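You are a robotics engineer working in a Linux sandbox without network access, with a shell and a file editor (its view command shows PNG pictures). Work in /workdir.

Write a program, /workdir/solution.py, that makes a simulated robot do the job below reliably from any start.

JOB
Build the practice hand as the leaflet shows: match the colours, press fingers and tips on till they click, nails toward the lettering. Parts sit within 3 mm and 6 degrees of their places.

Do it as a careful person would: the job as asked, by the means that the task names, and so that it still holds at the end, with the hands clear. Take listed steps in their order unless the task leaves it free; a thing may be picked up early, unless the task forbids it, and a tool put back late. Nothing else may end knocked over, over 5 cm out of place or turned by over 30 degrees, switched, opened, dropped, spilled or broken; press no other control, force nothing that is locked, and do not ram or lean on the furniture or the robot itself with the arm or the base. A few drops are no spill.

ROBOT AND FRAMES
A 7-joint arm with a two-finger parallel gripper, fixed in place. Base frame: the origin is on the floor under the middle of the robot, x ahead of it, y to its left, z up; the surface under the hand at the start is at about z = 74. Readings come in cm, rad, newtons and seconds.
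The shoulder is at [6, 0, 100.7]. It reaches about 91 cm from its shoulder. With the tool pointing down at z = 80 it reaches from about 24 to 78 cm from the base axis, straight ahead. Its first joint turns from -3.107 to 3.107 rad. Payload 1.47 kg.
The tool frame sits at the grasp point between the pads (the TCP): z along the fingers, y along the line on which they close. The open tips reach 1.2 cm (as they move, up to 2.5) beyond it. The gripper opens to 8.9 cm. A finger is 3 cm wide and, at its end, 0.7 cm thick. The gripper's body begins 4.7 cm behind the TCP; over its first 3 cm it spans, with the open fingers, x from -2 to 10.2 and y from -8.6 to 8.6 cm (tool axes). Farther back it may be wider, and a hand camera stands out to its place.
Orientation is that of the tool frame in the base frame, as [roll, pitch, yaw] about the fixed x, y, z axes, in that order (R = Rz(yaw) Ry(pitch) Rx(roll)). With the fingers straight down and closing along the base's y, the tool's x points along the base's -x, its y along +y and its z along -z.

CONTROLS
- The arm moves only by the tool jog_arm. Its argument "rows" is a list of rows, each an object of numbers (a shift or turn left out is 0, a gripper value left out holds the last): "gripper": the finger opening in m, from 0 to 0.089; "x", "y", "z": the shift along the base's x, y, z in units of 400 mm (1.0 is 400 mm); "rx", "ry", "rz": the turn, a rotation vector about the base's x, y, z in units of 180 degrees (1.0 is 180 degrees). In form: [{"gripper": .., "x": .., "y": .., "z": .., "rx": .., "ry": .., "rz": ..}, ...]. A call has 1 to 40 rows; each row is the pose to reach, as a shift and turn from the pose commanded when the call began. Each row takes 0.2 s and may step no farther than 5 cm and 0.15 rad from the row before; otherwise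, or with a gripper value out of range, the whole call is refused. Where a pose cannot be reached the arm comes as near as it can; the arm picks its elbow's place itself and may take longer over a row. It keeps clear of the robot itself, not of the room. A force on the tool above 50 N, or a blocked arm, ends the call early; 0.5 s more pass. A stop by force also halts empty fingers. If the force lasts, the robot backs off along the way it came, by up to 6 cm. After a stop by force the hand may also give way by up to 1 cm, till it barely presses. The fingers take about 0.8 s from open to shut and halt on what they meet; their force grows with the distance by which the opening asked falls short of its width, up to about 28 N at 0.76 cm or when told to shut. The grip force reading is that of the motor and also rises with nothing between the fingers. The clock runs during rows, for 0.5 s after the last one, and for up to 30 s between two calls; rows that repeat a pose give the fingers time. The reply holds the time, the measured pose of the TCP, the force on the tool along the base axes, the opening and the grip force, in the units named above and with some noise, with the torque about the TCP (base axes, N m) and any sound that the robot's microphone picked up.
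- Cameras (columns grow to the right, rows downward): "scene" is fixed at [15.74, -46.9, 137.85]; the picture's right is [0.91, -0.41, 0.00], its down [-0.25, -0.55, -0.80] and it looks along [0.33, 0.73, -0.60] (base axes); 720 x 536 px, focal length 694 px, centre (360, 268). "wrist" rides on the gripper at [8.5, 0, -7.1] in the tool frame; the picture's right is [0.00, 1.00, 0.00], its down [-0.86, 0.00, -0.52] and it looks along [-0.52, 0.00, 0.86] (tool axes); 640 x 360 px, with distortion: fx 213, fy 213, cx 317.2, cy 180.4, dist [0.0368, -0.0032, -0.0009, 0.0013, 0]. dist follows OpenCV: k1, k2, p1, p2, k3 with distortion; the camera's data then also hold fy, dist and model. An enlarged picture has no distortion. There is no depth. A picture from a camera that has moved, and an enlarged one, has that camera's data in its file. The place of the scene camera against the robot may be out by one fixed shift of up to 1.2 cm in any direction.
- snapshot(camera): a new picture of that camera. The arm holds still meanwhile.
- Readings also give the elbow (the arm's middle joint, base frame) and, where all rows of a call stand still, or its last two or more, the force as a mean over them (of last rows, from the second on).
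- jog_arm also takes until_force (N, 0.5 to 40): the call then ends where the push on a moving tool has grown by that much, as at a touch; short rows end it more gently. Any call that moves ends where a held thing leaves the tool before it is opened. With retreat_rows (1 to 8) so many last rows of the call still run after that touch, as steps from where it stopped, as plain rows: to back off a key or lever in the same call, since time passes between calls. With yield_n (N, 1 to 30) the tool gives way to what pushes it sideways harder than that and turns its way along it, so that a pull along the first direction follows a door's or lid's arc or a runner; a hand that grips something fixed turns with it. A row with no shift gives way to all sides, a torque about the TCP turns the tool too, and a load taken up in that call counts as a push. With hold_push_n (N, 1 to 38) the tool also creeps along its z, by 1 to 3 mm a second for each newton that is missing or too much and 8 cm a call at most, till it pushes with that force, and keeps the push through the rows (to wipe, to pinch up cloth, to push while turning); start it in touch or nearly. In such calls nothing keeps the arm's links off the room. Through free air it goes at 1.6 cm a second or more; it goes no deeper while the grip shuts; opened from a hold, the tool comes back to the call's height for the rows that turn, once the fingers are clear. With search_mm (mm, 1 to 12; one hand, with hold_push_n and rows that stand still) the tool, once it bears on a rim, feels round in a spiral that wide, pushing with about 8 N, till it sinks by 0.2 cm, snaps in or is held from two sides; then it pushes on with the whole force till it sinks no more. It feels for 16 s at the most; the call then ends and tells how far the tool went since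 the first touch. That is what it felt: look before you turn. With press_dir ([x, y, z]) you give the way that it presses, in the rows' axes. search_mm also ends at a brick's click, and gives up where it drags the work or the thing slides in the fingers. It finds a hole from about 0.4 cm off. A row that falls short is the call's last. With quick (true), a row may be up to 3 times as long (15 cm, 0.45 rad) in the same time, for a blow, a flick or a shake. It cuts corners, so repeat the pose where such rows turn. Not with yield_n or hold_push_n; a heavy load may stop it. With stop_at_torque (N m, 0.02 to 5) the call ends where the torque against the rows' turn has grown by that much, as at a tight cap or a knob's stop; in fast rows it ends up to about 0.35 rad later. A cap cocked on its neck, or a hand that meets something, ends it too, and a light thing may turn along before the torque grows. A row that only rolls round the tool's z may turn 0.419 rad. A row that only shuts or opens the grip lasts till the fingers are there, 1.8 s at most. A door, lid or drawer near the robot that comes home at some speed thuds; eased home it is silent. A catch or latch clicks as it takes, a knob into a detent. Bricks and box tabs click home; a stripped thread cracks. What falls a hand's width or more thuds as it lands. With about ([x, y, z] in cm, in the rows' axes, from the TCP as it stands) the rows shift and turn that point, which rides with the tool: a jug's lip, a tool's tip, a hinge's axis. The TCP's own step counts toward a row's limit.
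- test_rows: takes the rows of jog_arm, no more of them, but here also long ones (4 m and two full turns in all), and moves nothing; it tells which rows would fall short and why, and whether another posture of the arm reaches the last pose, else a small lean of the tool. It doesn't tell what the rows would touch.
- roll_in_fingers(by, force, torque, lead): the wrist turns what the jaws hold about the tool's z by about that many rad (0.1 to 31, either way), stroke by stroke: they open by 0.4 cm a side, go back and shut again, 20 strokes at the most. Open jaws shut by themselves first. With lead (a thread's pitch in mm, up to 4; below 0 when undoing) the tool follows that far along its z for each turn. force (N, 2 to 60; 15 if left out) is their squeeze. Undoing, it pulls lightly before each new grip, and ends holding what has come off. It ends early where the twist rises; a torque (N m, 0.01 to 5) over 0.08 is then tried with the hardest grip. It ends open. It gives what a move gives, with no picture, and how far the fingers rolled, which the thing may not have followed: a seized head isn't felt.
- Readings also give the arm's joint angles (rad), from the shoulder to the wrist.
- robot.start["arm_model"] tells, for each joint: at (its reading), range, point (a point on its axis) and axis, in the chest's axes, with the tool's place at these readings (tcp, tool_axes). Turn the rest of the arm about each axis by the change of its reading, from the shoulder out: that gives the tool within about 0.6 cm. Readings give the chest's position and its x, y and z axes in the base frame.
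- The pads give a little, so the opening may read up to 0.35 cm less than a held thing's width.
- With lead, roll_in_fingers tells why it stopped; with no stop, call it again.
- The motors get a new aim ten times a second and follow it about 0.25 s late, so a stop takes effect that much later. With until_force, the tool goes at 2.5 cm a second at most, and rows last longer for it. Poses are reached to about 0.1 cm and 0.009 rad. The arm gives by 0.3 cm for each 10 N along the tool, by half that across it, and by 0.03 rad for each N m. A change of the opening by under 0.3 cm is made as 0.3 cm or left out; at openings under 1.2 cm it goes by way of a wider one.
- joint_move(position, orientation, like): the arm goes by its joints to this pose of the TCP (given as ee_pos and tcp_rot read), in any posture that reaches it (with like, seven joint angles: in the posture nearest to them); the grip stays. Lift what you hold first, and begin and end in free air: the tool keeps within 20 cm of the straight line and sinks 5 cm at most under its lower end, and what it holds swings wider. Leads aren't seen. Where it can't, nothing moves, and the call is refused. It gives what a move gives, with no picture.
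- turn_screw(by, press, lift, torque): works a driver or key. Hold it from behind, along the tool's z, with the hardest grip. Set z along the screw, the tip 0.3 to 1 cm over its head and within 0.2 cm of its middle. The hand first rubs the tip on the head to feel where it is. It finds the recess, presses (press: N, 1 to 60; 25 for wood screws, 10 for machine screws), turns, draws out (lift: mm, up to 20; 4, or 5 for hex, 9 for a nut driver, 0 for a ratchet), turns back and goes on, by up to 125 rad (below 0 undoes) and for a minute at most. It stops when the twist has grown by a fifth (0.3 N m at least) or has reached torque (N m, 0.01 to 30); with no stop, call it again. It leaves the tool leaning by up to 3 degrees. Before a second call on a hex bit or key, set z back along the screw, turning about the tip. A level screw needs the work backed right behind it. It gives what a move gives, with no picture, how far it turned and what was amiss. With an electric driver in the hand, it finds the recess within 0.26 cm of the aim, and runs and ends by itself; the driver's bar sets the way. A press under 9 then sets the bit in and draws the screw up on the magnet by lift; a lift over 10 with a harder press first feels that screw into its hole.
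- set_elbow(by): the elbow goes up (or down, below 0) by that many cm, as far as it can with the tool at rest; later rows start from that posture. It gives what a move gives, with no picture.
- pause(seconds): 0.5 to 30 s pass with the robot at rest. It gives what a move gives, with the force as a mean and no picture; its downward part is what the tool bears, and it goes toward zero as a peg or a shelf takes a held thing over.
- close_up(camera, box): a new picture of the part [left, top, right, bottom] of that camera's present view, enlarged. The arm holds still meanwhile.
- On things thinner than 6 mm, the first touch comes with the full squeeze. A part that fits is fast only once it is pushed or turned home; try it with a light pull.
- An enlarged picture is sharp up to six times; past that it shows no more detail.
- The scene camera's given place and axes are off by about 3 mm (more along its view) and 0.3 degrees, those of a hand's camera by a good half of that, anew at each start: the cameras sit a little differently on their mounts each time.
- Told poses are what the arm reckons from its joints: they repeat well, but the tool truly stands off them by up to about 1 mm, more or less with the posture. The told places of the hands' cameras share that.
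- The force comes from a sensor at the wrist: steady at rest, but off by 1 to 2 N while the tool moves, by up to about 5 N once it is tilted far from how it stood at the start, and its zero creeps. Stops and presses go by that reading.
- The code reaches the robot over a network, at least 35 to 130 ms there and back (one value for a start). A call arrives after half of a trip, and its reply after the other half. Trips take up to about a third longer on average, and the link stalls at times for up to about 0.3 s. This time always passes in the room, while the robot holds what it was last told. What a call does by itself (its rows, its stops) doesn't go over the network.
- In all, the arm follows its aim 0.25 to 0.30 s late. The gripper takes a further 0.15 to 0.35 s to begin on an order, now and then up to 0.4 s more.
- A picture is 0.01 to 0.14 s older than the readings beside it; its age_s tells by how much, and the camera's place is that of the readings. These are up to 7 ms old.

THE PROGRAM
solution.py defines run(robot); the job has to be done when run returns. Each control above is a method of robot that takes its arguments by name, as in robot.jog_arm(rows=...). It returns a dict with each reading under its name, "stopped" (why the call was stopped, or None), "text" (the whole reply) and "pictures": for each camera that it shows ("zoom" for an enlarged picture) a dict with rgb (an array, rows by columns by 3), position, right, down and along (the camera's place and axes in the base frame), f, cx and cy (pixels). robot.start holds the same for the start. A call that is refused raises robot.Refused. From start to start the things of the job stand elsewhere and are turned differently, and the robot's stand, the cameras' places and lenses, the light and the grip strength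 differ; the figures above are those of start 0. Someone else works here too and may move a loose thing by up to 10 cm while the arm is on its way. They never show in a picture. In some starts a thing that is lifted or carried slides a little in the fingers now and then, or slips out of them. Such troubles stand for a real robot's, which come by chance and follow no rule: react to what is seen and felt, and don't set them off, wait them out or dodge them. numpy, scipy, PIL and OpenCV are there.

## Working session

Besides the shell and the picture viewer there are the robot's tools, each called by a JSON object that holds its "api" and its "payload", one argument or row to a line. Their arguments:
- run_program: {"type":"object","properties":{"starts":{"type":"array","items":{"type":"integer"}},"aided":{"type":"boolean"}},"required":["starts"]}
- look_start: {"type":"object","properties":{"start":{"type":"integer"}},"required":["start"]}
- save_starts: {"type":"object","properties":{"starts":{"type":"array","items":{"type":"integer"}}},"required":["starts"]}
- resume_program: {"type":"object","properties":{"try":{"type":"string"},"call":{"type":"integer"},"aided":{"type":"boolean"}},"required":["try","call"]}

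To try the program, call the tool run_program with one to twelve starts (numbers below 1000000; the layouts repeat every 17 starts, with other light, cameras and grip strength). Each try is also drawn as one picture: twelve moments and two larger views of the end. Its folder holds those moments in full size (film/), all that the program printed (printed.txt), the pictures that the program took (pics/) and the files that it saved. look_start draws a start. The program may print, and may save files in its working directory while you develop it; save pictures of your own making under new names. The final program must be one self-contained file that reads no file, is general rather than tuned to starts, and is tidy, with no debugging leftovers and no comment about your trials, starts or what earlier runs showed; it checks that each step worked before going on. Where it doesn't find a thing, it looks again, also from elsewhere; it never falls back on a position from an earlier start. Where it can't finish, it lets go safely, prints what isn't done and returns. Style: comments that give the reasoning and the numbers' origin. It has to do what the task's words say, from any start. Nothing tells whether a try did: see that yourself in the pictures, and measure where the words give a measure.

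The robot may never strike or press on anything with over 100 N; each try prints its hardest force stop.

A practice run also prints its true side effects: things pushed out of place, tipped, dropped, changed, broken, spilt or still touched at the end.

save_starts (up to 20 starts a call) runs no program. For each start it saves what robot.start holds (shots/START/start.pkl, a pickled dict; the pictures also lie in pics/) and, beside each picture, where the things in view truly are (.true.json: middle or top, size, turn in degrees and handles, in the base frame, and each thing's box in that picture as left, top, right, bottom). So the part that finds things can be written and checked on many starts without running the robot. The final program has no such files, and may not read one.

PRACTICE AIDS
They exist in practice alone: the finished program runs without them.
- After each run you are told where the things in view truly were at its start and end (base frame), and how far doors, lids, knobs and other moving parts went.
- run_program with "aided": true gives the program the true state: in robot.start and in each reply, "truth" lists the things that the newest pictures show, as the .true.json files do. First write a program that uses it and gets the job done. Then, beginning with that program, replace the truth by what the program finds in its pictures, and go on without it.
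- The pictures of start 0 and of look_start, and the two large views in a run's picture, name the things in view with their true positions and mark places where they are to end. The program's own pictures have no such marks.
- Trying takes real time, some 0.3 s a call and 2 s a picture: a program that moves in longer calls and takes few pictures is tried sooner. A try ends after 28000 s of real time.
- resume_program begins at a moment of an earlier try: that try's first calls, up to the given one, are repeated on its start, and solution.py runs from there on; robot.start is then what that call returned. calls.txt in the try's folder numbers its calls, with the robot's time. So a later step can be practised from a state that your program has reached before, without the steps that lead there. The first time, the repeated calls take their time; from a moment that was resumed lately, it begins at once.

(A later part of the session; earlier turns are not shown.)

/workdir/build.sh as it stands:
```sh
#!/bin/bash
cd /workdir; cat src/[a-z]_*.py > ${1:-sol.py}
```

{"api": "run_program", "payload": {
  "starts": [102,103,104,105,106,107,108,109,110],
  "aided": true
}}

```text
start 102: the program ran to its end; ended at 29 s after 41 calls; force stops 0; side effects: none; picture: runs/023_start102/film.png
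truly, at the start (base frame, cm): hand base middle [44.6, 25.9, 76.7], turned -130.0 degrees; wrist ring middle [55.6, 42.6, 75.5], turned 13.0 degrees; plastic palm middle [54.2, 54.1, 79.8], turned -83.0 degrees; plastic thumb middle [52.5, 1.3, 75.8], turned -46.0 degrees; red nailed fingertip middle [48.2, -0.4, 75.7], turned 47.0 degrees; orange pegged finger middle [39.0, 1.1, 75.7], turned 152.0 degrees; orange nailed fingertip middle [49.1, -5.4, 75.6], turned -12.0 degrees; green pegged finger middle [54.8, 7.4, 75.7], turned -150.0 degrees; green nailed fingertip middle [50.5, -11.2, 74.9], turned 48.0 degrees; blue pegged finger middle [55.8, -3.0, 77.7], turned -90.0 degrees; blue nailed fingertip middle [42.8, 11.8, 75.6], turned 88.0 degrees; purple pegged finger middle [50.8, 6.0, 76.7], turned -90.0 degrees; purple nailed fingertip middle [55.1, -13.2, 74.7], turned 38.0 degrees; parts board middle [48.0, 47.5, 75.2], turned -90.0 degrees
truly, at the end (base frame, cm): hand base middle [44.6, 25.9, 76.7], turned -130.0 degrees; wrist ring middle [55.6, 42.6, 75.5], turned 13.0 degrees; plastic palm middle [54.2, 54.1, 79.8], turned -83.0 degrees; plastic thumb middle [52.5, 1.3, 75.8], turned -46.0 degrees; red nailed fingertip middle [48.2, -0.4, 75.7], turned 47.0 degrees; orange pegged finger middle [39.0, 1.1, 75.7], turned 152.0 degrees; orange nailed fingertip middle [49.1, -5.4, 75.6], turned -12.0 degrees; green pegged finger middle [54.8, 7.4, 75.7], turned -150.0 degrees; green nailed fingertip middle [50.5, -11.2, 74.9], turned 48.0 degrees; blue pegged finger middle [55.8, -3.0, 77.7], turned -90.0 degrees; blue nailed fingertip middle [42.8, 11.8, 75.6], turned 88.0 degrees; purple pegged finger middle [50.8, 6.0, 76.7], turned -90.0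 degrees; purple nailed fingertip middle [55.1, -13.2, 74.7], turned 38.0 degrees; parts board middle [48.0, 3.0, 74.8], turned -90.0 degrees; practice hand leaflet middle [74.7, 16.5, 87.3], turned -83.0 degrees

start 103: the program ran to its end; ended at 31 s after 42 calls; force stops 0; side effects: none; picture: runs/023_start103/film.png
truly, at the start (base frame, cm): hand base middle [8.2, 61.0, 76.7], turned 159.0 degrees; wrist ring middle [-6.7, 71.1, 75.5], turned -23.0 degrees; plastic palm middle [-0.3, 77.1, 79.8], turned 138.0 degrees; plastic thumb middle [36.4, 37.0, 75.0], turned -64.0 degrees; red nailed fingertip middle [29.4, 42.1, 75.7], turned -114.0 degrees; orange pegged finger middle [22.6, 46.1, 75.7], turned 67.0 degrees; orange nailed fingertip middle [34.8, 51.0, 75.6], turned 64.0 degrees; green pegged finger middle [21.8, 57.1, 74.9], turned 114.0 degrees; green nailed fingertip middle [23.6, 40.1, 75.6], turned -78.0 degrees; blue pegged finger middle [36.0, 31.2, 74.9], turned 18.0 degrees; blue nailed fingertip middle [16.3, 41.5, 75.6], turned -23.0 degrees; purple pegged finger middle [43.8, 42.2, 74.8], turned -8.0 degrees; purple nailed fingertip middle [39.5, 39.6, 74.8], turned 148.0 degrees; parts board middle [28.3, 46.7, 74.8], turned -45.0 degrees
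truly, at the end (base frame, cm): hand base middle [8.2, 61.0, 76.7], turned 159.0 degrees; wrist ring middle [-6.7, 71.1, 75.5], turned -23.0 degrees; plastic palm middle [-0.3, 77.1, 79.8], turned 138.0 degrees; plastic thumb middle [36.4, 37.0, 75.0], turned -64.0 degrees; red nailed fingertip middle [29.4, 42.1, 75.7], turned -114.0 degrees; orange pegged finger middle [22.6, 46.1, 75.7], turned 67.0 degrees; orange nailed fingertip middle [34.8, 51.0, 75.6], turned 64.0 degrees; green pegged finger middle [21.8, 57.1, 74.9], turned 114.0 degrees; green nailed fingertip middle [23.6, 40.1, 75.6], turned -78.0 degrees; blue pegged finger middle [36.0, 31.2, 74.9], turned 18.0 degrees; blue nailed fingertip middle [16.3, 41.5, 75.6], turned -23.0 degrees; purple pegged finger middle [43.8, 42.2, 74.8], turned -8.0 degrees; purple nailed fingertip middle [39.5, 39.6, 74.8], turned 148.0 degrees; parts board middle [28.3, 46.7, 74.8], turned -45.0 degrees

start 104: the program ran to its end; ended at 35 s after 43 calls; force stops 0; side effects: none; picture: runs/023_start104/film.png
truly, at the start (base frame, cm): hand base middle [49.7, 19.6, 76.7], turned -35.0 degrees; wrist ring middle [45.7, 51.0, 75.5], turned -29.0 degrees; plastic palm middle [50.1, 37.9, 79.8], turned 167.0 degrees; plastic thumb middle [47.3, 1.5, 75.8], turned -68.0 degrees; red nailed fingertip middle [40.8, 1.0, 76.6], turned -90.0 degrees; orange pegged finger middle [44.9, -17.2, 74.9], turned 73.0 degrees; orange nailed fingertip middle [51.9, -3.5, 75.6], turned -39.0 degrees; green pegged finger middle [40.4, 5.2, 75.7], turned -156.0 degrees; green nailed fingertip middle [37.3, -3.2, 75.6], turned -65.0 degrees; blue pegged finger middle [52.2, -7.6, 75.7], turned -62.0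 degrees; blue nailed fingertip middle [52.1, 4.9, 75.6], turned -24.0 degrees; purple pegged finger middle [56.1, -14.3, 74.8], turned -53.0 degrees; purple nailed fingertip middle [45.6, -10.1, 75.5], turned -88.0 degrees; parts board middle [48.0, -2.0, 74.8], turned -90.0 degrees
truly, at the end (base frame, cm): hand base middle [49.7, 19.6, 76.7], turned -35.0 degrees; wrist ring middle [45.7, 51.0, 75.5], turned -29.0 degrees; plastic palm middle [50.1, 37.9, 79.8], turned 167.0 degrees; plastic thumb middle [47.3, 1.5, 75.8], turned -68.0 degrees; red nailed fingertip middle [40.8, 1.0, 76.6], turned -90.0 degrees; orange pegged finger middle [44.9, -17.2, 74.9], turned 73.0 degrees; orange nailed fingertip middle [51.9, -3.5, 75.6], turned -39.0 degrees; green pegged finger middle [40.4, 5.2, 75.7], turned -156.0 degrees; green nailed fingertip middle [37.3, -3.2, 75.6], turned -65.0 degrees; blue pegged finger middle [52.2, -7.6, 75.7], turned -62.0 degrees; blue nailed fingertip middle [52.1, 4.9, 75.6], turned -24.0 degrees; purple pegged finger middle [56.1, -14.3, 74.8], turned -53.0 degrees; purple nailed fingertip middle [45.6, -10.1, 75.5], turned -88.0 degrees; parts board middle [48.0, -2.0, 74.8], turned -90.0 degrees; practice hand leaflet middle [75.5, 21.6, 87.3], turned -89.0 degrees

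start 105: the program ran to its end; ended at 31 s after 41 calls; force stops 0; side effects: none; picture: runs/023_start105/film.png
truly, at the start (base frame, cm): hand base middle [26.3, 53.0, 76.7], turned 127.0 degrees; wrist ring middle [24.4, 75.4, 75.5], turned 150.0 degrees; plastic palm middle [14.4, 82.9, 79.8], turned -66.0 degrees; plastic thumb middle [50.6, 25.5, 75.0], turned -29.0 degrees; red nailed fingertip middle [51.7, 46.9, 75.7], turned 16.0 degrees; orange pegged finger middle [45.3, 49.0, 75.7], turned -132.0 degrees; orange nailed fingertip middle [43.4, 45.6, 75.6], turned 45.0 degrees; green pegged finger middle [45.3, 55.7, 75.7], turned 13.0 degrees; green nailed fingertip middle [56.1, 33.4, 74.8], turned 92.0 degrees; blue pegged finger middle [60.6, 35.5, 74.9], turned 50.0 degrees; blue nailed fingertip middle [34.3, 37.0, 75.6], turned -68.0 degrees; purple pegged finger middle [59.8, 40.4, 74.8], turned -23.0 degrees; purple nailed fingertip middle [45.2, 42.2, 75.5], turned -1.0 degrees
truly, at the end (base frame, cm): hand base middle [26.3, 53.0, 76.7], turned 127.0 degrees; wrist ring middle [24.4, 75.4, 75.5], turned 150.0 degrees; plastic palm middle [14.4, 82.9, 79.8], turned -66.0 degrees; plastic thumb middle [50.6, 25.5, 75.0], turned -29.0 degrees; red nailed fingertip middle [51.7, 46.9, 75.7], turned 16.0 degrees; orange pegged finger middle [45.3, 49.0, 75.7], turned -132.0 degrees; orange nailed fingertip middle [43.4, 45.6, 75.6], turned 45.0 degrees; green pegged finger middle [45.3, 55.7, 75.7], turned 13.0 degrees; green nailed fingertip middle [56.1, 33.4, 74.8], turned 92.0 degrees; blue pegged finger middle [60.6, 35.5, 74.9], turned 50.0 degrees; blue nailed fingertip middle [34.3, 37.0, 75.6], turned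 -68.0 degrees; purple pegged finger middle [59.8, 40.4, 74.8], turned -23.0 degrees; purple nailed fingertip middle [45.2, 42.2, 75.5], turned -1.0 degrees; parts board middle [46.0, 43.1, 74.8], turned -45.0 degrees; practice hand leaflet middle [53.4, 71.7, 87.3], turned -48.0 degrees

start 106: the program ran to its end; ended at 48 s after 62 calls; force stops 0; side effects: none; picture: runs/023_start106/film.png
truly, at the start (base frame, cm): hand base middle [19.5, 57.7, 76.7], turned -62.0 degrees; wrist ring middle [-0.1, 59.4, 75.3], turned 166.0 degrees; plastic palm middle [4.8, 81.5, 79.8], turned -68.0 degrees; plastic thumb middle [46.1, 28.4, 75.0], turned 59.0 degrees; red nailed fingertip middle [47.1, 34.6, 75.0], turned 109.0 degrees; orange pegged finger middle [42.7, 33.9, 75.7], turned 139.0 degrees; orange nailed fingertip middle [41.8, 25.6, 74.8], turned -42.0 degrees; green pegged finger middle [15.6, 30.6, 74.9], turned -158.0 degrees; green nailed fingertip middle [31.2, 32.1, 75.6], turned 75.0 degrees; blue pegged finger middle [35.9, 38.1, 75.7], turned 59.0 degrees; blue nailed fingertip middle [20.4, 31.7, 74.9], turned 160.0 degrees; purple pegged finger middle [40.7, 36.0, 75.6], turned 57.0 degrees; purple nailed fingertip middle [47.2, 32.5, 74.8], turned 158.0 degrees; parts board middle [35.7, 39.1, 74.8], turned -42.0 degrees
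truly, at the end (base frame, cm): hand base middle [19.5, 57.7, 76.7], turned -62.0 degrees; wrist ring middle [-0.1, 59.4, 75.3], turned 166.0 degrees; plastic palm middle [4.8, 81.5, 79.8], turned -68.0 degrees; plastic thumb middle [46.1, 28.4, 75.0], turned 59.0 degrees; red nailed fingertip middle [47.1, 34.6, 75.0], turned 109.0 degrees; orange pegged finger middle [42.7, 33.9, 75.7], turned 139.0 degrees; orange nailed fingertip middle [41.8, 25.6, 74.8], turned -42.0 degrees; green pegged finger middle [15.6, 30.5, 74.9], turned -159.0 degrees; green nailed fingertip middle [31.2, 32.1, 75.6], turned 75.0 degrees; blue pegged finger middle [35.9, 38.1, 75.7], turned 59.0 degrees; blue nailed fingertip middle [20.4, 31.7, 74.9], turned 160.0 degrees; purple pegged finger middle [40.7, 36.0, 75.6], turned 57.0 degrees; purple nailed fingertip middle [47.2, 32.5, 74.8], turned 158.0 degrees; parts board middle [35.7, 39.1, 74.8], turned -42.0 degrees

start 107: the program ran to its end; ended at 31 s after 41 calls; force stops 0; side effects: none; picture: runs/023_start107/film.png
truly, at the start (base frame, cm): hand base middle [30.1, 60.8, 76.7], turned 49.0 degrees; wrist ring middle [10.4, 65.4, 75.5], turned 15.0 degrees; plastic palm middle [8.5, 77.6, 79.8], turned -135.0 degrees; plastic thumb middle [48.2, 51.0, 75.8], turned -131.0 degrees; red nailed fingertip middle [53.2, 33.5, 74.9], turned 73.0 degrees; orange pegged finger middle [45.1, 39.4, 75.7], turned -97.0 degrees; orange nailed fingertip middle [42.6, 30.8, 75.6], turned -110.0 degrees; green pegged finger middle [45.7, 57.6, 75.5], turned 70.0 degrees; green nailed fingertip middle [58.6, 36.4, 74.8], turned -130.0 degrees; blue pegged finger middle [47.4, 26.5, 74.9], turned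 -121.0 degrees; blue nailed fingertip middle [40.1, 52.2, 74.9], turned -123.0 degrees; purple pegged finger middle [48.2, 45.6, 75.6], turned -89.0 degrees; purple nailed fingertip middle [52.3, 28.0, 74.7], turned 91.0 degrees
truly, at the end (base frame, cm): hand base middle [30.1, 60.8, 76.7], turned 49.0 degrees; wrist ring middle [10.4, 65.4, 75.5], turned 15.0 degrees; plastic palm middle [8.5, 77.6, 79.8], turned -135.0 degrees; plastic thumb middle [48.2, 51.0, 75.8], turned -131.0 degrees; red nailed fingertip middle [53.2, 33.5, 74.9], turned 73.0 degrees; orange pegged finger middle [45.1, 39.4, 75.7], turned -97.0 degrees; orange nailed fingertip middle [42.6, 30.8, 75.6], turned -110.0 degrees; green pegged finger middle [45.7, 57.6, 75.5], turned 70.0 degrees; green nailed fingertip middle [58.6, 36.4, 74.8], turned -130.0 degrees; blue pegged finger middle [47.4, 26.5, 74.9], turned -121.0 degrees; blue nailed fingertip middle [40.1, 52.2, 74.9], turned -123.0 degrees; purple pegged finger middle [48.2, 45.6, 75.6], turned -89.0 degrees; purple nailed fingertip middle [52.3, 28.0, 74.7], turned 91.0 degrees; parts board middle [46.0, 43.1, 74.8], turned -45.0 degrees; practice hand leaflet middle [51.9, 77.2, 87.3], turned -52.0 degrees

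start 108: the program ran to its end; ended at 28 s after 41 calls; force stops 0; side effects: none; picture: runs/023_start108/film.png
truly, at the start (base frame, cm): hand base middle [22.0, 59.6, 76.7], turned 39.0 degrees; wrist ring middle [9.1, 72.1, 75.5], turned 74.0 degrees; plastic palm middle [17.3, 77.3, 79.8], turned 168.0 degrees; plastic thumb middle [42.8, 44.4, 75.8], turned -112.0 degrees; red nailed fingertip middle [50.0, 38.0, 75.0], turned 1.0 degrees; orange pegged finger middle [32.6, 42.2, 75.7], turned -2.0 degrees; orange nailed fingertip middle [34.1, 34.4, 75.6], turned -19.0 degrees; green pegged finger middle [25.3, 42.0, 75.7], turned -77.0 degrees; green nailed fingertip middle [38.8, 45.5, 75.6], turned -144.0 degrees; blue pegged finger middle [45.9, 32.5, 74.9], turned 35.0 degrees; blue nailed fingertip middle [30.6, 50.1, 74.9], turned -121.0 degrees; purple pegged finger middle [54.2, 38.9, 74.8], turned -133.0 degrees; purple nailed fingertip middle [53.0, 34.5, 74.8], turned 15.0 degrees; parts board middle [38.9, 43.1, 74.8], turned -45.0 degrees
truly, at the end (base frame, cm): hand base middle [22.0, 59.6, 76.7], turned 39.0 degrees; wrist ring middle [9.1, 72.1, 75.5], turned 74.0 degrees; plastic palm middle [17.3, 77.3, 79.8], turned 168.0 degrees; plastic thumb middle [42.8, 44.4, 75.8], turned -112.0 degrees; red nailed fingertip middle [50.0, 38.0, 75.0], turned 1.0 degrees; orange pegged finger middle [32.6, 42.2, 75.7], turned -2.0 degrees; orange nailed fingertip middle [34.1, 34.4, 75.6], turned -19.0 degrees; green pegged finger middle [25.3, 42.0, 75.7], turned -77.0 degrees; green nailed fingertip middle [38.8, 45.5, 75.6], turned -144.0 degrees; blue pegged finger middle [45.9, 32.5, 74.9], turned 35.0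 degrees; blue nailed fingertip middle [30.6, 50.1, 74.9], turned -121.0 degrees; purple pegged finger middle [54.2, 38.9, 74.8], turned -133.0 degrees; purple nailed fingertip middle [53.0, 34.5, 74.8], turned 15.0 degrees; parts board middle [38.9, 43.1, 74.8], turned -45.0 degrees; practice hand leaflet middle [46.0, 75.5, 87.3], turned -41.0 degrees

start 109: the program ran to its end; ended at 91 s after 120 calls; force stops 0; side effects: none; picture: runs/023_start109/film.png
truly, at the start (base frame, cm): hand base middle [18.9, 54.6, 76.7], turned -130.0 degrees; wrist ring middle [2.0, 65.0, 75.5], turned 128.0 degrees; plastic palm middle [13.2, 70.3, 79.8], turned -67.0 degrees; plastic thumb middle [52.1, 33.7, 75.0], turned 59.0 degrees; red nailed fingertip middle [47.5, 30.2, 74.9], turned 93.0 degrees; orange pegged finger middle [29.8, 36.2, 75.7], turned -39.0 degrees; orange nailed fingertip middle [31.3, 28.7, 75.6], turned 80.0 degrees; green pegged finger middle [21.7, 42.7, 75.3], turned -105.0 degrees; green nailed fingertip middle [36.2, 22.4, 74.8], turned -48.0 degrees; blue pegged finger middle [40.9, 35.2, 75.7], turned -62.0 degrees; blue nailed fingertip middle [29.2, 41.9, 76.6], turned -45.0 degrees; purple pegged finger middle [36.1, 45.7, 75.6], turned 142.0 degrees; purple nailed fingertip middle [25.0, 35.5, 75.5], turned -134.0 degrees; parts board middle [35.4, 39.6, 74.8], turned -45.0 degrees; practice hand leaflet middle [38.9, 75.4, 87.3], turned -44.0 degrees; parts board middle [5.4, 70.8, 75.2], turned -52.0 degrees
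truly, at the end (base frame, cm): hand base middle [18.9, 54.6, 76.7], turned -130.0 degrees; wrist ring middle [2.0, 65.0, 75.5], turned 128.0 degrees; plastic palm middle [13.2, 70.3, 79.8], turned -67.0 degrees; plastic thumb middle [52.1, 33.7, 75.0], turned 59.0 degrees; red nailed fingertip middle [47.5, 30.2, 74.9], turned 93.0 degrees; orange pegged finger middle [29.8, 36.2, 75.7], turned -39.0 degrees; orange nailed fingertip middle [31.3, 28.7, 75.6], turned 80.0 degrees; green pegged finger middle [21.7, 42.7, 75.3], turned -105.0 degrees; green nailed fingertip middle [36.2, 22.4, 74.8], turned -48.0 degrees; blue pegged finger middle [40.9, 35.2, 75.7], turned -62.0 degrees; blue nailed fingertip middle [29.2, 41.9, 76.6], turned -45.0 degrees; purple pegged finger middle [36.1, 45.7, 75.6], turned 142.0 degrees; purple nailed fingertip middle [25.0, 35.5, 75.5], turned -134.0 degrees; parts board middle [35.4, 39.6, 74.8], turned -45.0 degrees

start 110: the program ran to its end; ended at 58 s after 76 calls; force stops 0; side effects: none; picture: runs/023_start110/film.png
truly, at the start (base frame, cm): hand base middle [20.3, 59.5, 76.7], turned -50.0 degrees; wrist ring middle [-4.1, 77.3, 75.3], turned -175.0 degrees; plastic palm middle [10.8, 72.1, 79.8], turned 17.0 degrees; plastic thumb middle [38.8, 40.9, 75.9], turned 113.0 degrees; red nailed fingertip middle [40.5, 33.2, 75.7], turned -147.0 degrees; orange pegged finger middle [52.1, 34.5, 74.9], turned 57.0 degrees; orange nailed fingertip middle [35.1, 45.3, 75.6], turned -147.0 degrees; green pegged finger middle [25.5, 43.5, 75.7], turned 76.0 degrees; green nailed fingertip middle [44.5, 25.5, 74.8], turned 8.0 degrees; blue pegged finger middle [43.0, 37.7, 75.7], turned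 31.0 degrees; blue nailed fingertip middle [27.3, 31.4, 75.6], turned 45.0 degrees; purple pegged finger middle [47.3, 30.1, 74.8], turned -160.0 degrees; purple nailed fingertip middle [37.5, 37.4, 75.5], turned 82.0 degrees; parts board middle [35.4, 39.6, 74.8], turned -45.0 degrees
truly, at the end (base frame, cm): hand base middle [20.3, 59.5, 76.7], turned -50.0 degrees; wrist ring middle [-4.1, 77.3, 75.3], turned -175.0 degrees; plastic palm middle [10.8, 72.1, 79.8], turned 17.0 degrees; plastic thumb middle [38.8, 40.9, 75.9], turned 113.0 degrees; red nailed fingertip middle [40.5, 33.2, 75.7], turned -147.0 degrees; orange pegged finger middle [52.1, 34.5, 74.9], turned 57.0 degrees; orange nailed fingertip middle [35.1, 45.3, 75.6], turned -147.0 degrees; green pegged finger middle [25.5, 43.5, 75.7], turned 76.0 degrees; green nailed fingertip middle [44.5, 25.5, 74.8], turned 8.0 degrees; blue pegged finger middle [43.0, 37.7, 75.7], turned 31.0 degrees; blue nailed fingertip middle [27.3, 31.4, 75.6], turned 45.0 degrees; purple pegged finger middle [47.3, 30.1, 74.8], turned -160.0 degrees; purple nailed fingertip middle [37.5, 37.4, 75.5], turned 82.0 degrees; parts board middle [35.4, 39.6, 74.8], turned -45.0 degrees
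```

{"api": "run_program", "payload": {
  "starts": [111,112,113,114,115,116,117,118],
  "aided": true
}}

```text
start 111: the program ran to its end; ended at 44 s after 49 calls; force stops 0; side effects: none; picture: runs/024_start111/film.png
truly, at the start (base frame, cm): hand base middle [10.4, 55.2, 76.7], turned -26.0 degrees; wrist ring middle [-6.2, 73.3, 75.5], turned 51.0 degrees; plastic palm middle [11.3, 73.3, 79.8], turned 125.0 degrees; plastic thumb middle [48.2, 36.8, 75.0], turned 143.0 degrees; red nailed fingertip middle [25.1, 37.7, 75.7], turned -51.0 degrees; orange pegged finger middle [45.9, 39.6, 74.9], turned -22.0 degrees; orange nailed fingertip middle [39.2, 32.5, 74.8], turned 174.0 degrees; green pegged finger middle [27.8, 47.7, 75.7], turned 86.0 degrees; green nailed fingertip middle [38.7, 38.7, 75.6], turned 74.0 degrees; blue pegged finger middle [37.0, 27.4, 74.9], turned 44.0 degrees; blue nailed fingertip middle [14.6, 35.4, 74.8], turned 73.0 degrees; purple pegged finger middle [42.3, 32.4, 74.8], turned -110.0 degrees; purple nailed fingertip middle [33.4, 43.6, 75.5], turned 104.0 degrees; parts board middle [31.8, 43.1, 74.8], turned -45.0 degrees
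truly, at the end (base frame, cm): hand base middle [10.4, 55.2, 76.7], turned -26.0 degrees; wrist ring middle [-6.2, 73.3, 75.5], turned 51.0 degrees; plastic palm middle [11.3, 73.3, 79.8], turned 125.0 degrees; plastic thumb middle [48.2, 36.8, 75.0], turned 143.0 degrees; red nailed fingertip middle [25.1, 37.7, 75.7], turned -51.0 degrees; orange pegged finger middle [45.9, 39.6, 74.9], turned -22.0 degrees; orange nailed fingertip middle [39.2, 32.5, 74.8], turned 174.0 degrees; green pegged finger middle [27.8, 47.7, 75.7], turned 86.0 degrees; green nailed fingertip middle [38.7, 38.7, 75.6], turned 74.0 degrees; blue pegged finger middle [37.0, 27.4, 74.9], turned 44.0 degrees; blue nailed fingertip middle [14.6, 35.4, 74.8], turned 73.0 degrees; purple pegged finger middle [42.3, 32.4, 74.8], turned -110.0 degrees; purple nailed fingertip middle [33.4, 43.6, 75.5], turned 104.0 degrees; parts board middle [31.8, 43.1, 74.8], turned -45.0 degrees; practice hand leaflet middle [40.1, 74.3, 87.3], turned -42.0 degrees

start 112: the program ran to its end; ended at 42 s after 49 calls; force stops 0; side effects: none; picture: runs/024_start112/film.png
truly, at the start (base frame, cm): hand base middle [49.0, 26.0, 76.7], turned -17.0 degrees; wrist ring middle [41.5, 40.4, 75.5], turned 145.0 degrees; plastic palm middle [44.3, 53.2, 79.8], turned 87.0 degrees; plastic thumb middle [45.0, -0.8, 75.8], turned -57.0 degrees; red nailed fingertip middle [57.0, -10.9, 74.9], turned 12.0 degrees; orange pegged finger middle [50.6, 2.4, 75.9], turned 96.0 degrees; orange nailed fingertip middle [44.7, -8.1, 74.9], turned -120.0 degrees; green pegged finger middle [45.6, 14.3, 74.9], turned -86.0 degrees; green nailed fingertip middle [51.3, -9.7, 74.8], turned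 147.0 degrees; blue pegged finger middle [53.1, -5.7, 75.7], turned -107.0 degrees; blue nailed fingertip middle [35.9, 6.7, 75.6], turned -17.0 degrees; purple pegged finger middle [55.9, 0.2, 75.6], turned -128.0 degrees; purple nailed fingertip middle [37.2, -2.2, 75.5], turned 138.0 degrees; parts board middle [48.0, 3.0, 74.8], turned -90.0 degrees; parts board middle [44.4, 46.9, 75.2], turned -93.0 degrees; practice hand leaflet middle [75.6, 33.0, 87.3], turned -99.0 degrees
truly, at the end (base frame, cm): hand base middle [49.0, 26.0, 76.7], turned -17.0 degrees; wrist ring middle [41.5, 40.4, 75.5], turned 145.0 degrees; plastic palm middle [44.3, 53.2, 79.8], turned 87.0 degrees; plastic thumb middle [45.0, -0.8, 75.8], turned -57.0 degrees; red nailed fingertip middle [57.0, -10.9, 74.9], turned 12.0 degrees; orange pegged finger middle [50.6, 2.4, 75.9], turned 96.0 degrees; orange nailed fingertip middle [44.7, -8.1, 74.9], turned -120.0 degrees; green pegged finger middle [45.6, 14.3, 74.9], turned -86.0 degrees; green nailed fingertip middle [51.3, -9.7, 74.8], turned 147.0 degrees; blue pegged finger middle [53.1, -5.7, 75.7], turned -107.0 degrees; blue nailed fingertip middle [35.9, 6.7, 75.6], turned -17.0 degrees; purple pegged finger middle [55.9, 0.2, 75.6], turned -128.0 degrees; purple nailed fingertip middle [37.2, -2.2, 75.5], turned 138.0 degrees; parts board middle [48.0, 3.0, 74.8], turned -90.0 degrees

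start 113: the program ran to its end; ended at 79 s after 106 calls; force stops 0; side effects: none; picture: runs/024_start113/film.png
truly, at the start (base frame, cm): hand base middle [48.7, 22.3, 76.7], turned 166.0 degrees; wrist ring middle [39.2, 39.3, 75.3], turned -35.0 degrees; plastic palm middle [49.5, 49.9, 79.8], turned 157.0 degrees; plastic thumb middle [43.7, -3.8, 75.8], turned -105.0 degrees; red nailed fingertip middle [57.7, -17.4, 74.9], turned -62.0 degrees; orange pegged finger middle [50.9, -2.1, 75.7], turned 98.0 degrees; orange nailed fingertip middle [47.1, -13.8, 74.8], turned -97.0 degrees; green pegged finger middle [59.5, 5.7, 75.7], turned -27.0 degrees; green nailed fingertip middle [55.2, -14.2, 74.9], turned 169.0 degrees; blue pegged finger middle [56.7, -11.5, 75.7], turned 1.0 degrees; blue nailed fingertip middle [33.6, 4.5, 74.9], turned -88.0 degrees; purple pegged finger middle [47.3, -3.9, 75.7], turned 173.0 degrees; purple nailed fingertip middle [42.9, -17.5, 74.8], turned -149.0 degrees; parts board middle [48.0, -2.0, 74.8], turned -90.0 degrees; practice hand leaflet middle [75.6, 16.3, 87.3], turned -93.0 degrees
truly, at the end (base frame, cm): hand base middle [48.7, 22.3, 76.7], turned 166.0 degrees; wrist ring middle [39.2, 39.3, 75.3], turned -35.0 degrees; plastic palm middle [49.5, 49.9, 79.8], turned 157.0 degrees; plastic thumb middle [43.7, -3.8, 75.8], turned -105.0 degrees; red nailed fingertip middle [57.7, -17.4, 74.9], turned -62.0 degrees; orange pegged finger middle [50.9, -2.1, 75.7], turned 98.0 degrees; orange nailed fingertip middle [47.1, -13.8, 74.8], turned -97.0 degrees; green pegged finger middle [60.4, 5.1, 75.7], turned -32.0 degrees; green nailed fingertip middle [55.2, -14.2, 74.9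], turned 169.0 degrees; blue pegged finger middle [56.7, -11.5, 75.7], turned 1.0 degrees; blue nailed fingertip middle [33.6, 4.5, 74.9], turned -88.0 degrees; purple pegged finger middle [47.3, -3.9, 75.7], turned 173.0 degrees; purple nailed fingertip middle [42.9, -17.5, 74.8], turned -149.0 degrees; parts board middle [48.0, -2.0, 74.8], turned -90.0 degrees; practice hand leaflet middle [75.6, 16.3, 87.3], turned -93.0 degrees

start 114: the program ran to its end; ended at 34 s after 42 calls; force stops 0; side effects: none; picture: runs/024_start114/film.png
truly, at the start (base frame, cm): hand base middle [13.8, 55.1, 76.7], turned 83.0 degrees; wrist ring middle [-0.9, 61.3, 75.5], turned -55.0 degrees; plastic palm middle [-0.6, 75.4, 79.8], turned -35.0 degrees; plastic thumb middle [37.9, 37.9, 75.8], turned 168.0 degrees; red nailed fingertip middle [24.6, 40.1, 76.6], turned -45.0 degrees; orange pegged finger middle [38.2, 25.4, 74.9], turned -88.0 degrees; orange nailed fingertip middle [34.5, 51.6, 75.6], turned -47.0 degrees; green pegged finger middle [27.7, 31.6, 75.7], turned 65.0 degrees; green nailed fingertip middle [42.9, 34.4, 74.8], turned 25.0 degrees; blue pegged finger middle [44.5, 40.8, 75.5], turned 24.0 degrees; blue nailed fingertip middle [34.2, 59.6, 74.9], turned 93.0 degrees; purple pegged finger middle [50.0, 40.0, 74.8], turned -176.0 degrees; purple nailed fingertip middle [40.3, 31.9, 74.7], turned 34.0 degrees; parts board middle [31.8, 43.1, 74.8], turned -45.0 degrees
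truly, at the end (base frame, cm): hand base middle [13.8, 55.1, 76.7], turned 83.0 degrees; wrist ring middle [-0.9, 61.3, 75.5], turned -55.0 degrees; plastic palm middle [-0.6, 75.4, 79.8], turned -35.0 degrees; plastic thumb middle [37.9, 37.9, 75.8], turned 168.0 degrees; red nailed fingertip middle [24.6, 40.1, 76.6], turned -45.0 degrees; orange pegged finger middle [38.2, 25.4, 74.9], turned -88.0 degrees; orange nailed fingertip middle [34.5, 51.6, 75.6], turned -47.0 degrees; green pegged finger middle [27.7, 31.6, 75.7], turned 65.0 degrees; green nailed fingertip middle [42.9, 34.4, 74.8], turned 25.0 degrees; blue pegged finger middle [44.5, 40.8, 75.5], turned 24.0 degrees; blue nailed fingertip middle [34.2, 59.6, 74.9], turned 93.0 degrees; purple pegged finger middle [50.0, 40.0, 74.8], turned -176.0 degrees; purple nailed fingertip middle [40.3, 31.9, 74.7], turned 34.0 degrees; parts board middle [31.8, 43.1, 74.8], turned -45.0 degrees; practice hand leaflet middle [37.2, 76.5, 87.3], turned -45.0 degrees

start 115: the program ran to its end; ended at 30 s after 41 calls; force stops 0; side effects: none; picture: runs/024_start115/film.png
truly, at the start (base frame, cm): hand base middle [23.3, 57.8, 76.7], turned 156.0 degrees; wrist ring middle [24.3, 80.1, 75.3], turned 122.0 degrees; plastic palm middle [0.0, 66.9, 75.5], turned 164.0 degrees; plastic thumb middle [53.7, 42.0, 75.0], turned -70.0 degrees; red nailed fingertip middle [52.1, 37.3, 74.9], turned -71.0 degrees; orange pegged finger middle [37.0, 46.1, 75.7], turned -24.0 degrees; orange nailed fingertip middle [41.9, 42.5, 75.6], turned 120.0 degrees; green pegged finger middle [37.0, 35.8, 75.7], turned -31.0 degrees; green nailed fingertip middle [58.1, 40.3, 74.8], turned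 75.0 degrees; blue pegged finger middle [60.1, 44.7, 74.9], turned 111.0 degrees; blue nailed fingertip middle [39.0, 53.9, 75.6], turned 178.0 degrees; purple pegged finger middle [32.2, 41.7, 75.6], turned 127.0 degrees; purple nailed fingertip middle [44.4, 44.5, 75.5], turned -60.0 degrees; parts board middle [11.0, 78.1, 75.2], turned -45.0 degrees
truly, at the end (base frame, cm): hand base middle [23.3, 57.8, 76.7], turned 156.0 degrees; wrist ring middle [24.3, 80.1, 75.3], turned 122.0 degrees; plastic palm middle [0.0, 66.9, 75.5], turned 164.0 degrees; plastic thumb middle [53.7, 42.0, 75.0], turned -70.0 degrees; red nailed fingertip middle [52.1, 37.3, 74.9], turned -71.0 degrees; orange pegged finger middle [37.0, 46.1, 75.7], turned -24.0 degrees; orange nailed fingertip middle [41.9, 42.5, 75.6], turned 120.0 degrees; green pegged finger middle [37.0, 35.8, 75.7], turned -31.0 degrees; green nailed fingertip middle [58.1, 40.3, 74.8], turned 75.0 degrees; blue pegged finger middle [60.1, 44.7, 74.9], turned 111.0 degrees; blue nailed fingertip middle [39.0, 53.9, 75.6], turned 178.0 degrees; purple pegged finger middle [32.2, 41.7, 75.6], turned 127.0 degrees; purple nailed fingertip middle [44.4, 44.5, 75.5], turned -60.0 degrees; parts board middle [42.4, 46.7, 74.8], turned -45.0 degrees

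start 116: the program ran to its end; ended at 30 s after 44 calls; force stops 0; side effects: none; picture: runs/024_start116/film.png
truly, at the start (base frame, cm): hand base middle [22.0, 55.9, 76.7], turned 39.0 degrees; wrist ring middle [9.1, 63.3, 75.5], turned 130.0 degrees; plastic palm middle [2.2, 70.8, 79.8], turned 26.0 degrees; plastic thumb middle [48.4, 30.5, 75.0], turned -67.0 degrees; red nailed fingertip middle [44.6, 33.2, 74.9], turned -63.0 degrees; orange pegged finger middle [41.0, 41.3, 75.7], turned -10.0 degrees; orange nailed fingertip middle [46.6, 45.3, 75.6], turned -35.0 degrees; green pegged finger middle [33.4, 52.1, 75.5], turned -177.0 degrees; green nailed fingertip middle [31.2, 37.3, 75.6], turned 170.0 degrees; blue pegged finger middle [54.2, 36.9, 74.9], turned 59.0 degrees; blue nailed fingertip middle [39.6, 55.1, 75.6], turned 51.0 degrees; purple pegged finger middle [37.0, 44.9, 75.6], turned -20.0 degrees; purple nailed fingertip middle [34.5, 39.0, 75.5], turned -102.0 degrees
truly, at the end (base frame, cm): hand base middle [22.0, 55.9, 76.7], turned 39.0 degrees; wrist ring middle [9.1, 63.3, 75.5], turned 130.0 degrees; plastic palm middle [2.2, 70.8, 79.8], turned 26.0 degrees; plastic thumb middle [48.4, 30.5, 75.0], turned -67.0 degrees; red nailed fingertip middle [44.6, 33.2, 74.9], turned -63.0 degrees; orange pegged finger middle [41.0, 41.3, 75.7], turned -10.0 degrees; orange nailed fingertip middle [46.6, 45.3, 75.6], turned -35.0 degrees; green pegged finger middle [33.4, 52.1, 75.5], turned -177.0 degrees; green nailed fingertip middle [31.2, 37.3, 75.6], turned 170.0 degrees; blue pegged finger middle [54.2, 36.9, 74.9], turned 59.0 degrees; blue nailed fingertip middle [39.6, 55.1, 75.6], turned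 51.0 degrees; purple pegged finger middle [37.0, 44.9, 75.6], turned -20.0 degrees; purple nailed fingertip middle [34.5, 39.0, 75.5], turned -102.0 degrees; parts board middle [38.9, 43.1, 74.8], turned -45.0 degrees; practice hand leaflet middle [41.5, 77.8, 87.3], turned -49.0 degrees

start 117: the program ran to its end; ended at 29 s after 41 calls; force stops 0; side effects: none; picture: runs/024_start117/film.png
truly, at the start (base frame, cm): hand base middle [21.9, 52.8, 76.7], turned -79.0 degrees; wrist ring middle [17.1, 76.7, 75.5], turned -111.0 degrees; plastic palm middle [12.1, 83.0, 79.8], turned -149.0 degrees; plastic thumb middle [60.7, 35.2, 75.0], turned 180.0 degrees; red nailed fingertip middle [34.4, 32.5, 75.7], turned 79.0 degrees; orange pegged finger middle [50.2, 31.0, 74.9], turned -52.0 degrees; orange nailed fingertip middle [46.4, 47.4, 75.6], turned 26.0 degrees; green pegged finger middle [45.8, 52.6, 75.7], turned -92.0 degrees; green nailed fingertip middle [44.8, 36.2, 75.6], turned 104.0 degrees; blue pegged finger middle [49.6, 25.4, 74.9], turned 139.0 degrees; blue nailed fingertip middle [28.2, 41.7, 74.8], turned -149.0 degrees; purple pegged finger middle [48.9, 21.0, 74.8], turned -97.0 degrees; purple nailed fingertip middle [54.3, 33.4, 74.7], turned 94.0 degrees; parts board middle [42.4, 39.6, 74.8], turned -45.0 degrees
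truly, at the end (base frame, cm): hand base middle [21.9, 52.8, 76.7], turned -79.0 degrees; wrist ring middle [17.1, 76.7, 75.5], turned -111.0 degrees; plastic palm middle [12.1, 83.0, 79.8], turned -149.0 degrees; plastic thumb middle [60.7, 35.2, 75.0], turned 180.0 degrees; red nailed fingertip middle [34.4, 32.5, 75.7], turned 79.0 degrees; orange pegged finger middle [50.2, 31.0, 74.9], turned -52.0 degrees; orange nailed fingertip middle [46.4, 47.4, 75.6], turned 26.0 degrees; green pegged finger middle [45.8, 52.6, 75.7], turned -92.0 degrees; green nailed fingertip middle [44.8, 36.2, 75.6], turned 104.0 degrees; blue pegged finger middle [49.6, 25.4, 74.9], turned 139.0 degrees; blue nailed fingertip middle [28.2, 41.7, 74.8], turned -149.0 degrees; purple pegged finger middle [48.9, 21.0, 74.8], turned -97.0 degrees; purple nailed fingertip middle [54.3, 33.4, 74.7], turned 94.0 degrees; parts board middle [42.4, 39.6, 74.8], turned -45.0 degrees; practice hand leaflet middle [45.5, 75.0, 87.3], turned -43.0 degrees

start 118: the program ran to its end; ended at 29 s after 41 calls; force stops 0; side effects: none; picture: runs/024_start118/film.png
truly, at the start (base frame, cm): hand base middle [18.1, 61.5, 76.7], turned 89.0 degrees; wrist ring middle [1.2, 70.1, 75.5], turned 160.0 degrees; plastic palm middle [-3.7, 78.1, 79.8], turned 66.0 degrees; plastic thumb middle [32.1, 40.1, 75.8], turned -136.0 degrees; red nailed fingertip middle [24.6, 40.1, 76.6], turned -45.0 degrees; orange pegged finger middle [39.3, 39.4, 75.7], turned -140.0 degrees; orange nailed fingertip middle [45.3, 38.7, 74.8], turned 139.0 degrees; green pegged finger middle [22.7, 28.6, 74.9], turned 29.0 degrees; green nailed fingertip middle [28.8, 35.9, 76.6], turned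 -45.0 degrees; blue pegged finger middle [40.0, 30.4, 74.9], turned -9.0 degrees; blue nailed fingertip middle [30.2, 53.8, 75.6], turned -57.0 degrees; purple pegged finger middle [35.5, 50.4, 75.6], turned 53.0 degrees; purple nailed fingertip middle [28.5, 45.1, 75.5], turned -89.0 degrees; parts board middle [31.8, 43.1, 74.8], turned -45.0 degrees
truly, at the end (base frame, cm): hand base middle [18.1, 61.5, 76.7], turned 89.0 degrees; wrist ring middle [1.2, 70.1, 75.5], turned 160.0 degrees; plastic palm middle [-3.7, 78.1, 79.8], turned 66.0 degrees; plastic thumb middle [32.1, 40.1, 75.8], turned -136.0 degrees; red nailed fingertip middle [24.6, 40.1, 76.6], turned -45.0 degrees; orange pegged finger middle [39.3, 39.4, 75.7], turned -140.0 degrees; orange nailed fingertip middle [45.3, 38.7, 74.8], turned 139.0 degrees; green pegged finger middle [22.7, 28.6, 74.9], turned 29.0 degrees; green nailed fingertip middle [28.8, 35.9, 76.6], turned -45.0 degrees; blue pegged finger middle [40.0, 30.4, 74.9], turned -9.0 degrees; blue nailed fingertip middle [30.2, 53.8, 75.6], turned -57.0 degrees; purple pegged finger middle [35.5, 50.4, 75.6], turned 53.0 degrees; purple nailed fingertip middle [28.5, 45.1, 75.5], turned -89.0 degrees; parts board middle [31.8, 43.1, 74.8], turned -45.0 degrees
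```

```bash
cd /workdir; ls; wc -l src/*; cat mk.sh sm.sh lg.sh
```

```text
ba.py
build.sh
dev.py
ed.py
exp
lg.sh
meas.py
mk.sh
mont.py
off.py
pics
runs
shots
sm.sh
sol.py
solution.py
src
src_bak1
src_bak2
start0
t.py
t1.py
t10.py
t11.py
t2.py
t3.py
t4.py
t5.py
t6.py
t7.py
t8.py
t9.py
view
    83 src/a_head.py
   208 src/b_shapes.py
   246 src/c_vision.py
   256 src/d_find.py
    61 src/e_arm.py
   120 src/f_robot.py
   199 src/g_room.py
   365 src/h_plan.py
   232 src/i_scout.py
   343 src/j_build.py
  2113 total
#!/bin/bash
# mk.sh [STOP part name] [resume run] [call]: dev build with tracing into solution.py
cd /workdir; ./build.sh; 
( cat sol.py exp/trace.py; echo "STOP='$1'"; if [ -n "$2" ]; then echo "RESUME=('$2',$3)"; else echo "RESUME=None"; fi ) > solution.py; python3 -c "import ast;ast.parse(open('solution.py').read())"
#!/bin/bash
# sm.sh run: short summary of a run
grep -E "====|PRINT|REFUSED|END|Error|jaws|heard': 'thud|slid \[[^]]*\]$" runs/$1/log.txt | cut -c1-${2:-130} | sed -E 's/ cpu [0-9]+$//' | awk '/====/{printf "\n%s %s %s %s:",$1,$2,$5,($6 ~ /^[0-9]/ ? "" : $6);next} /slid/{printf " %s%s%s",$4,","$5,","$6;next} {printf "\n      %s",$0}'; echo
#!/bin/bash
# lg.sh run [from call] [to call] [all]: the log of a run
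f=runs/$1/log.txt; awk -v a=${2:-0} -v b=${3:-99999} '($1+0>=a && $1+0<=b) || $1 !~ /^[0-9]+$/' $f | sed -E "s/\{'stops so far[^}]*\}//" | if [ -n "$4" ]; then cat; else grep -v -E '^[0-9]+ t[0-9]+   \. (jog [0-9]+|joi )  \[.*[0-9]  $| cfm |^ '; fi | cut -c1-190
```

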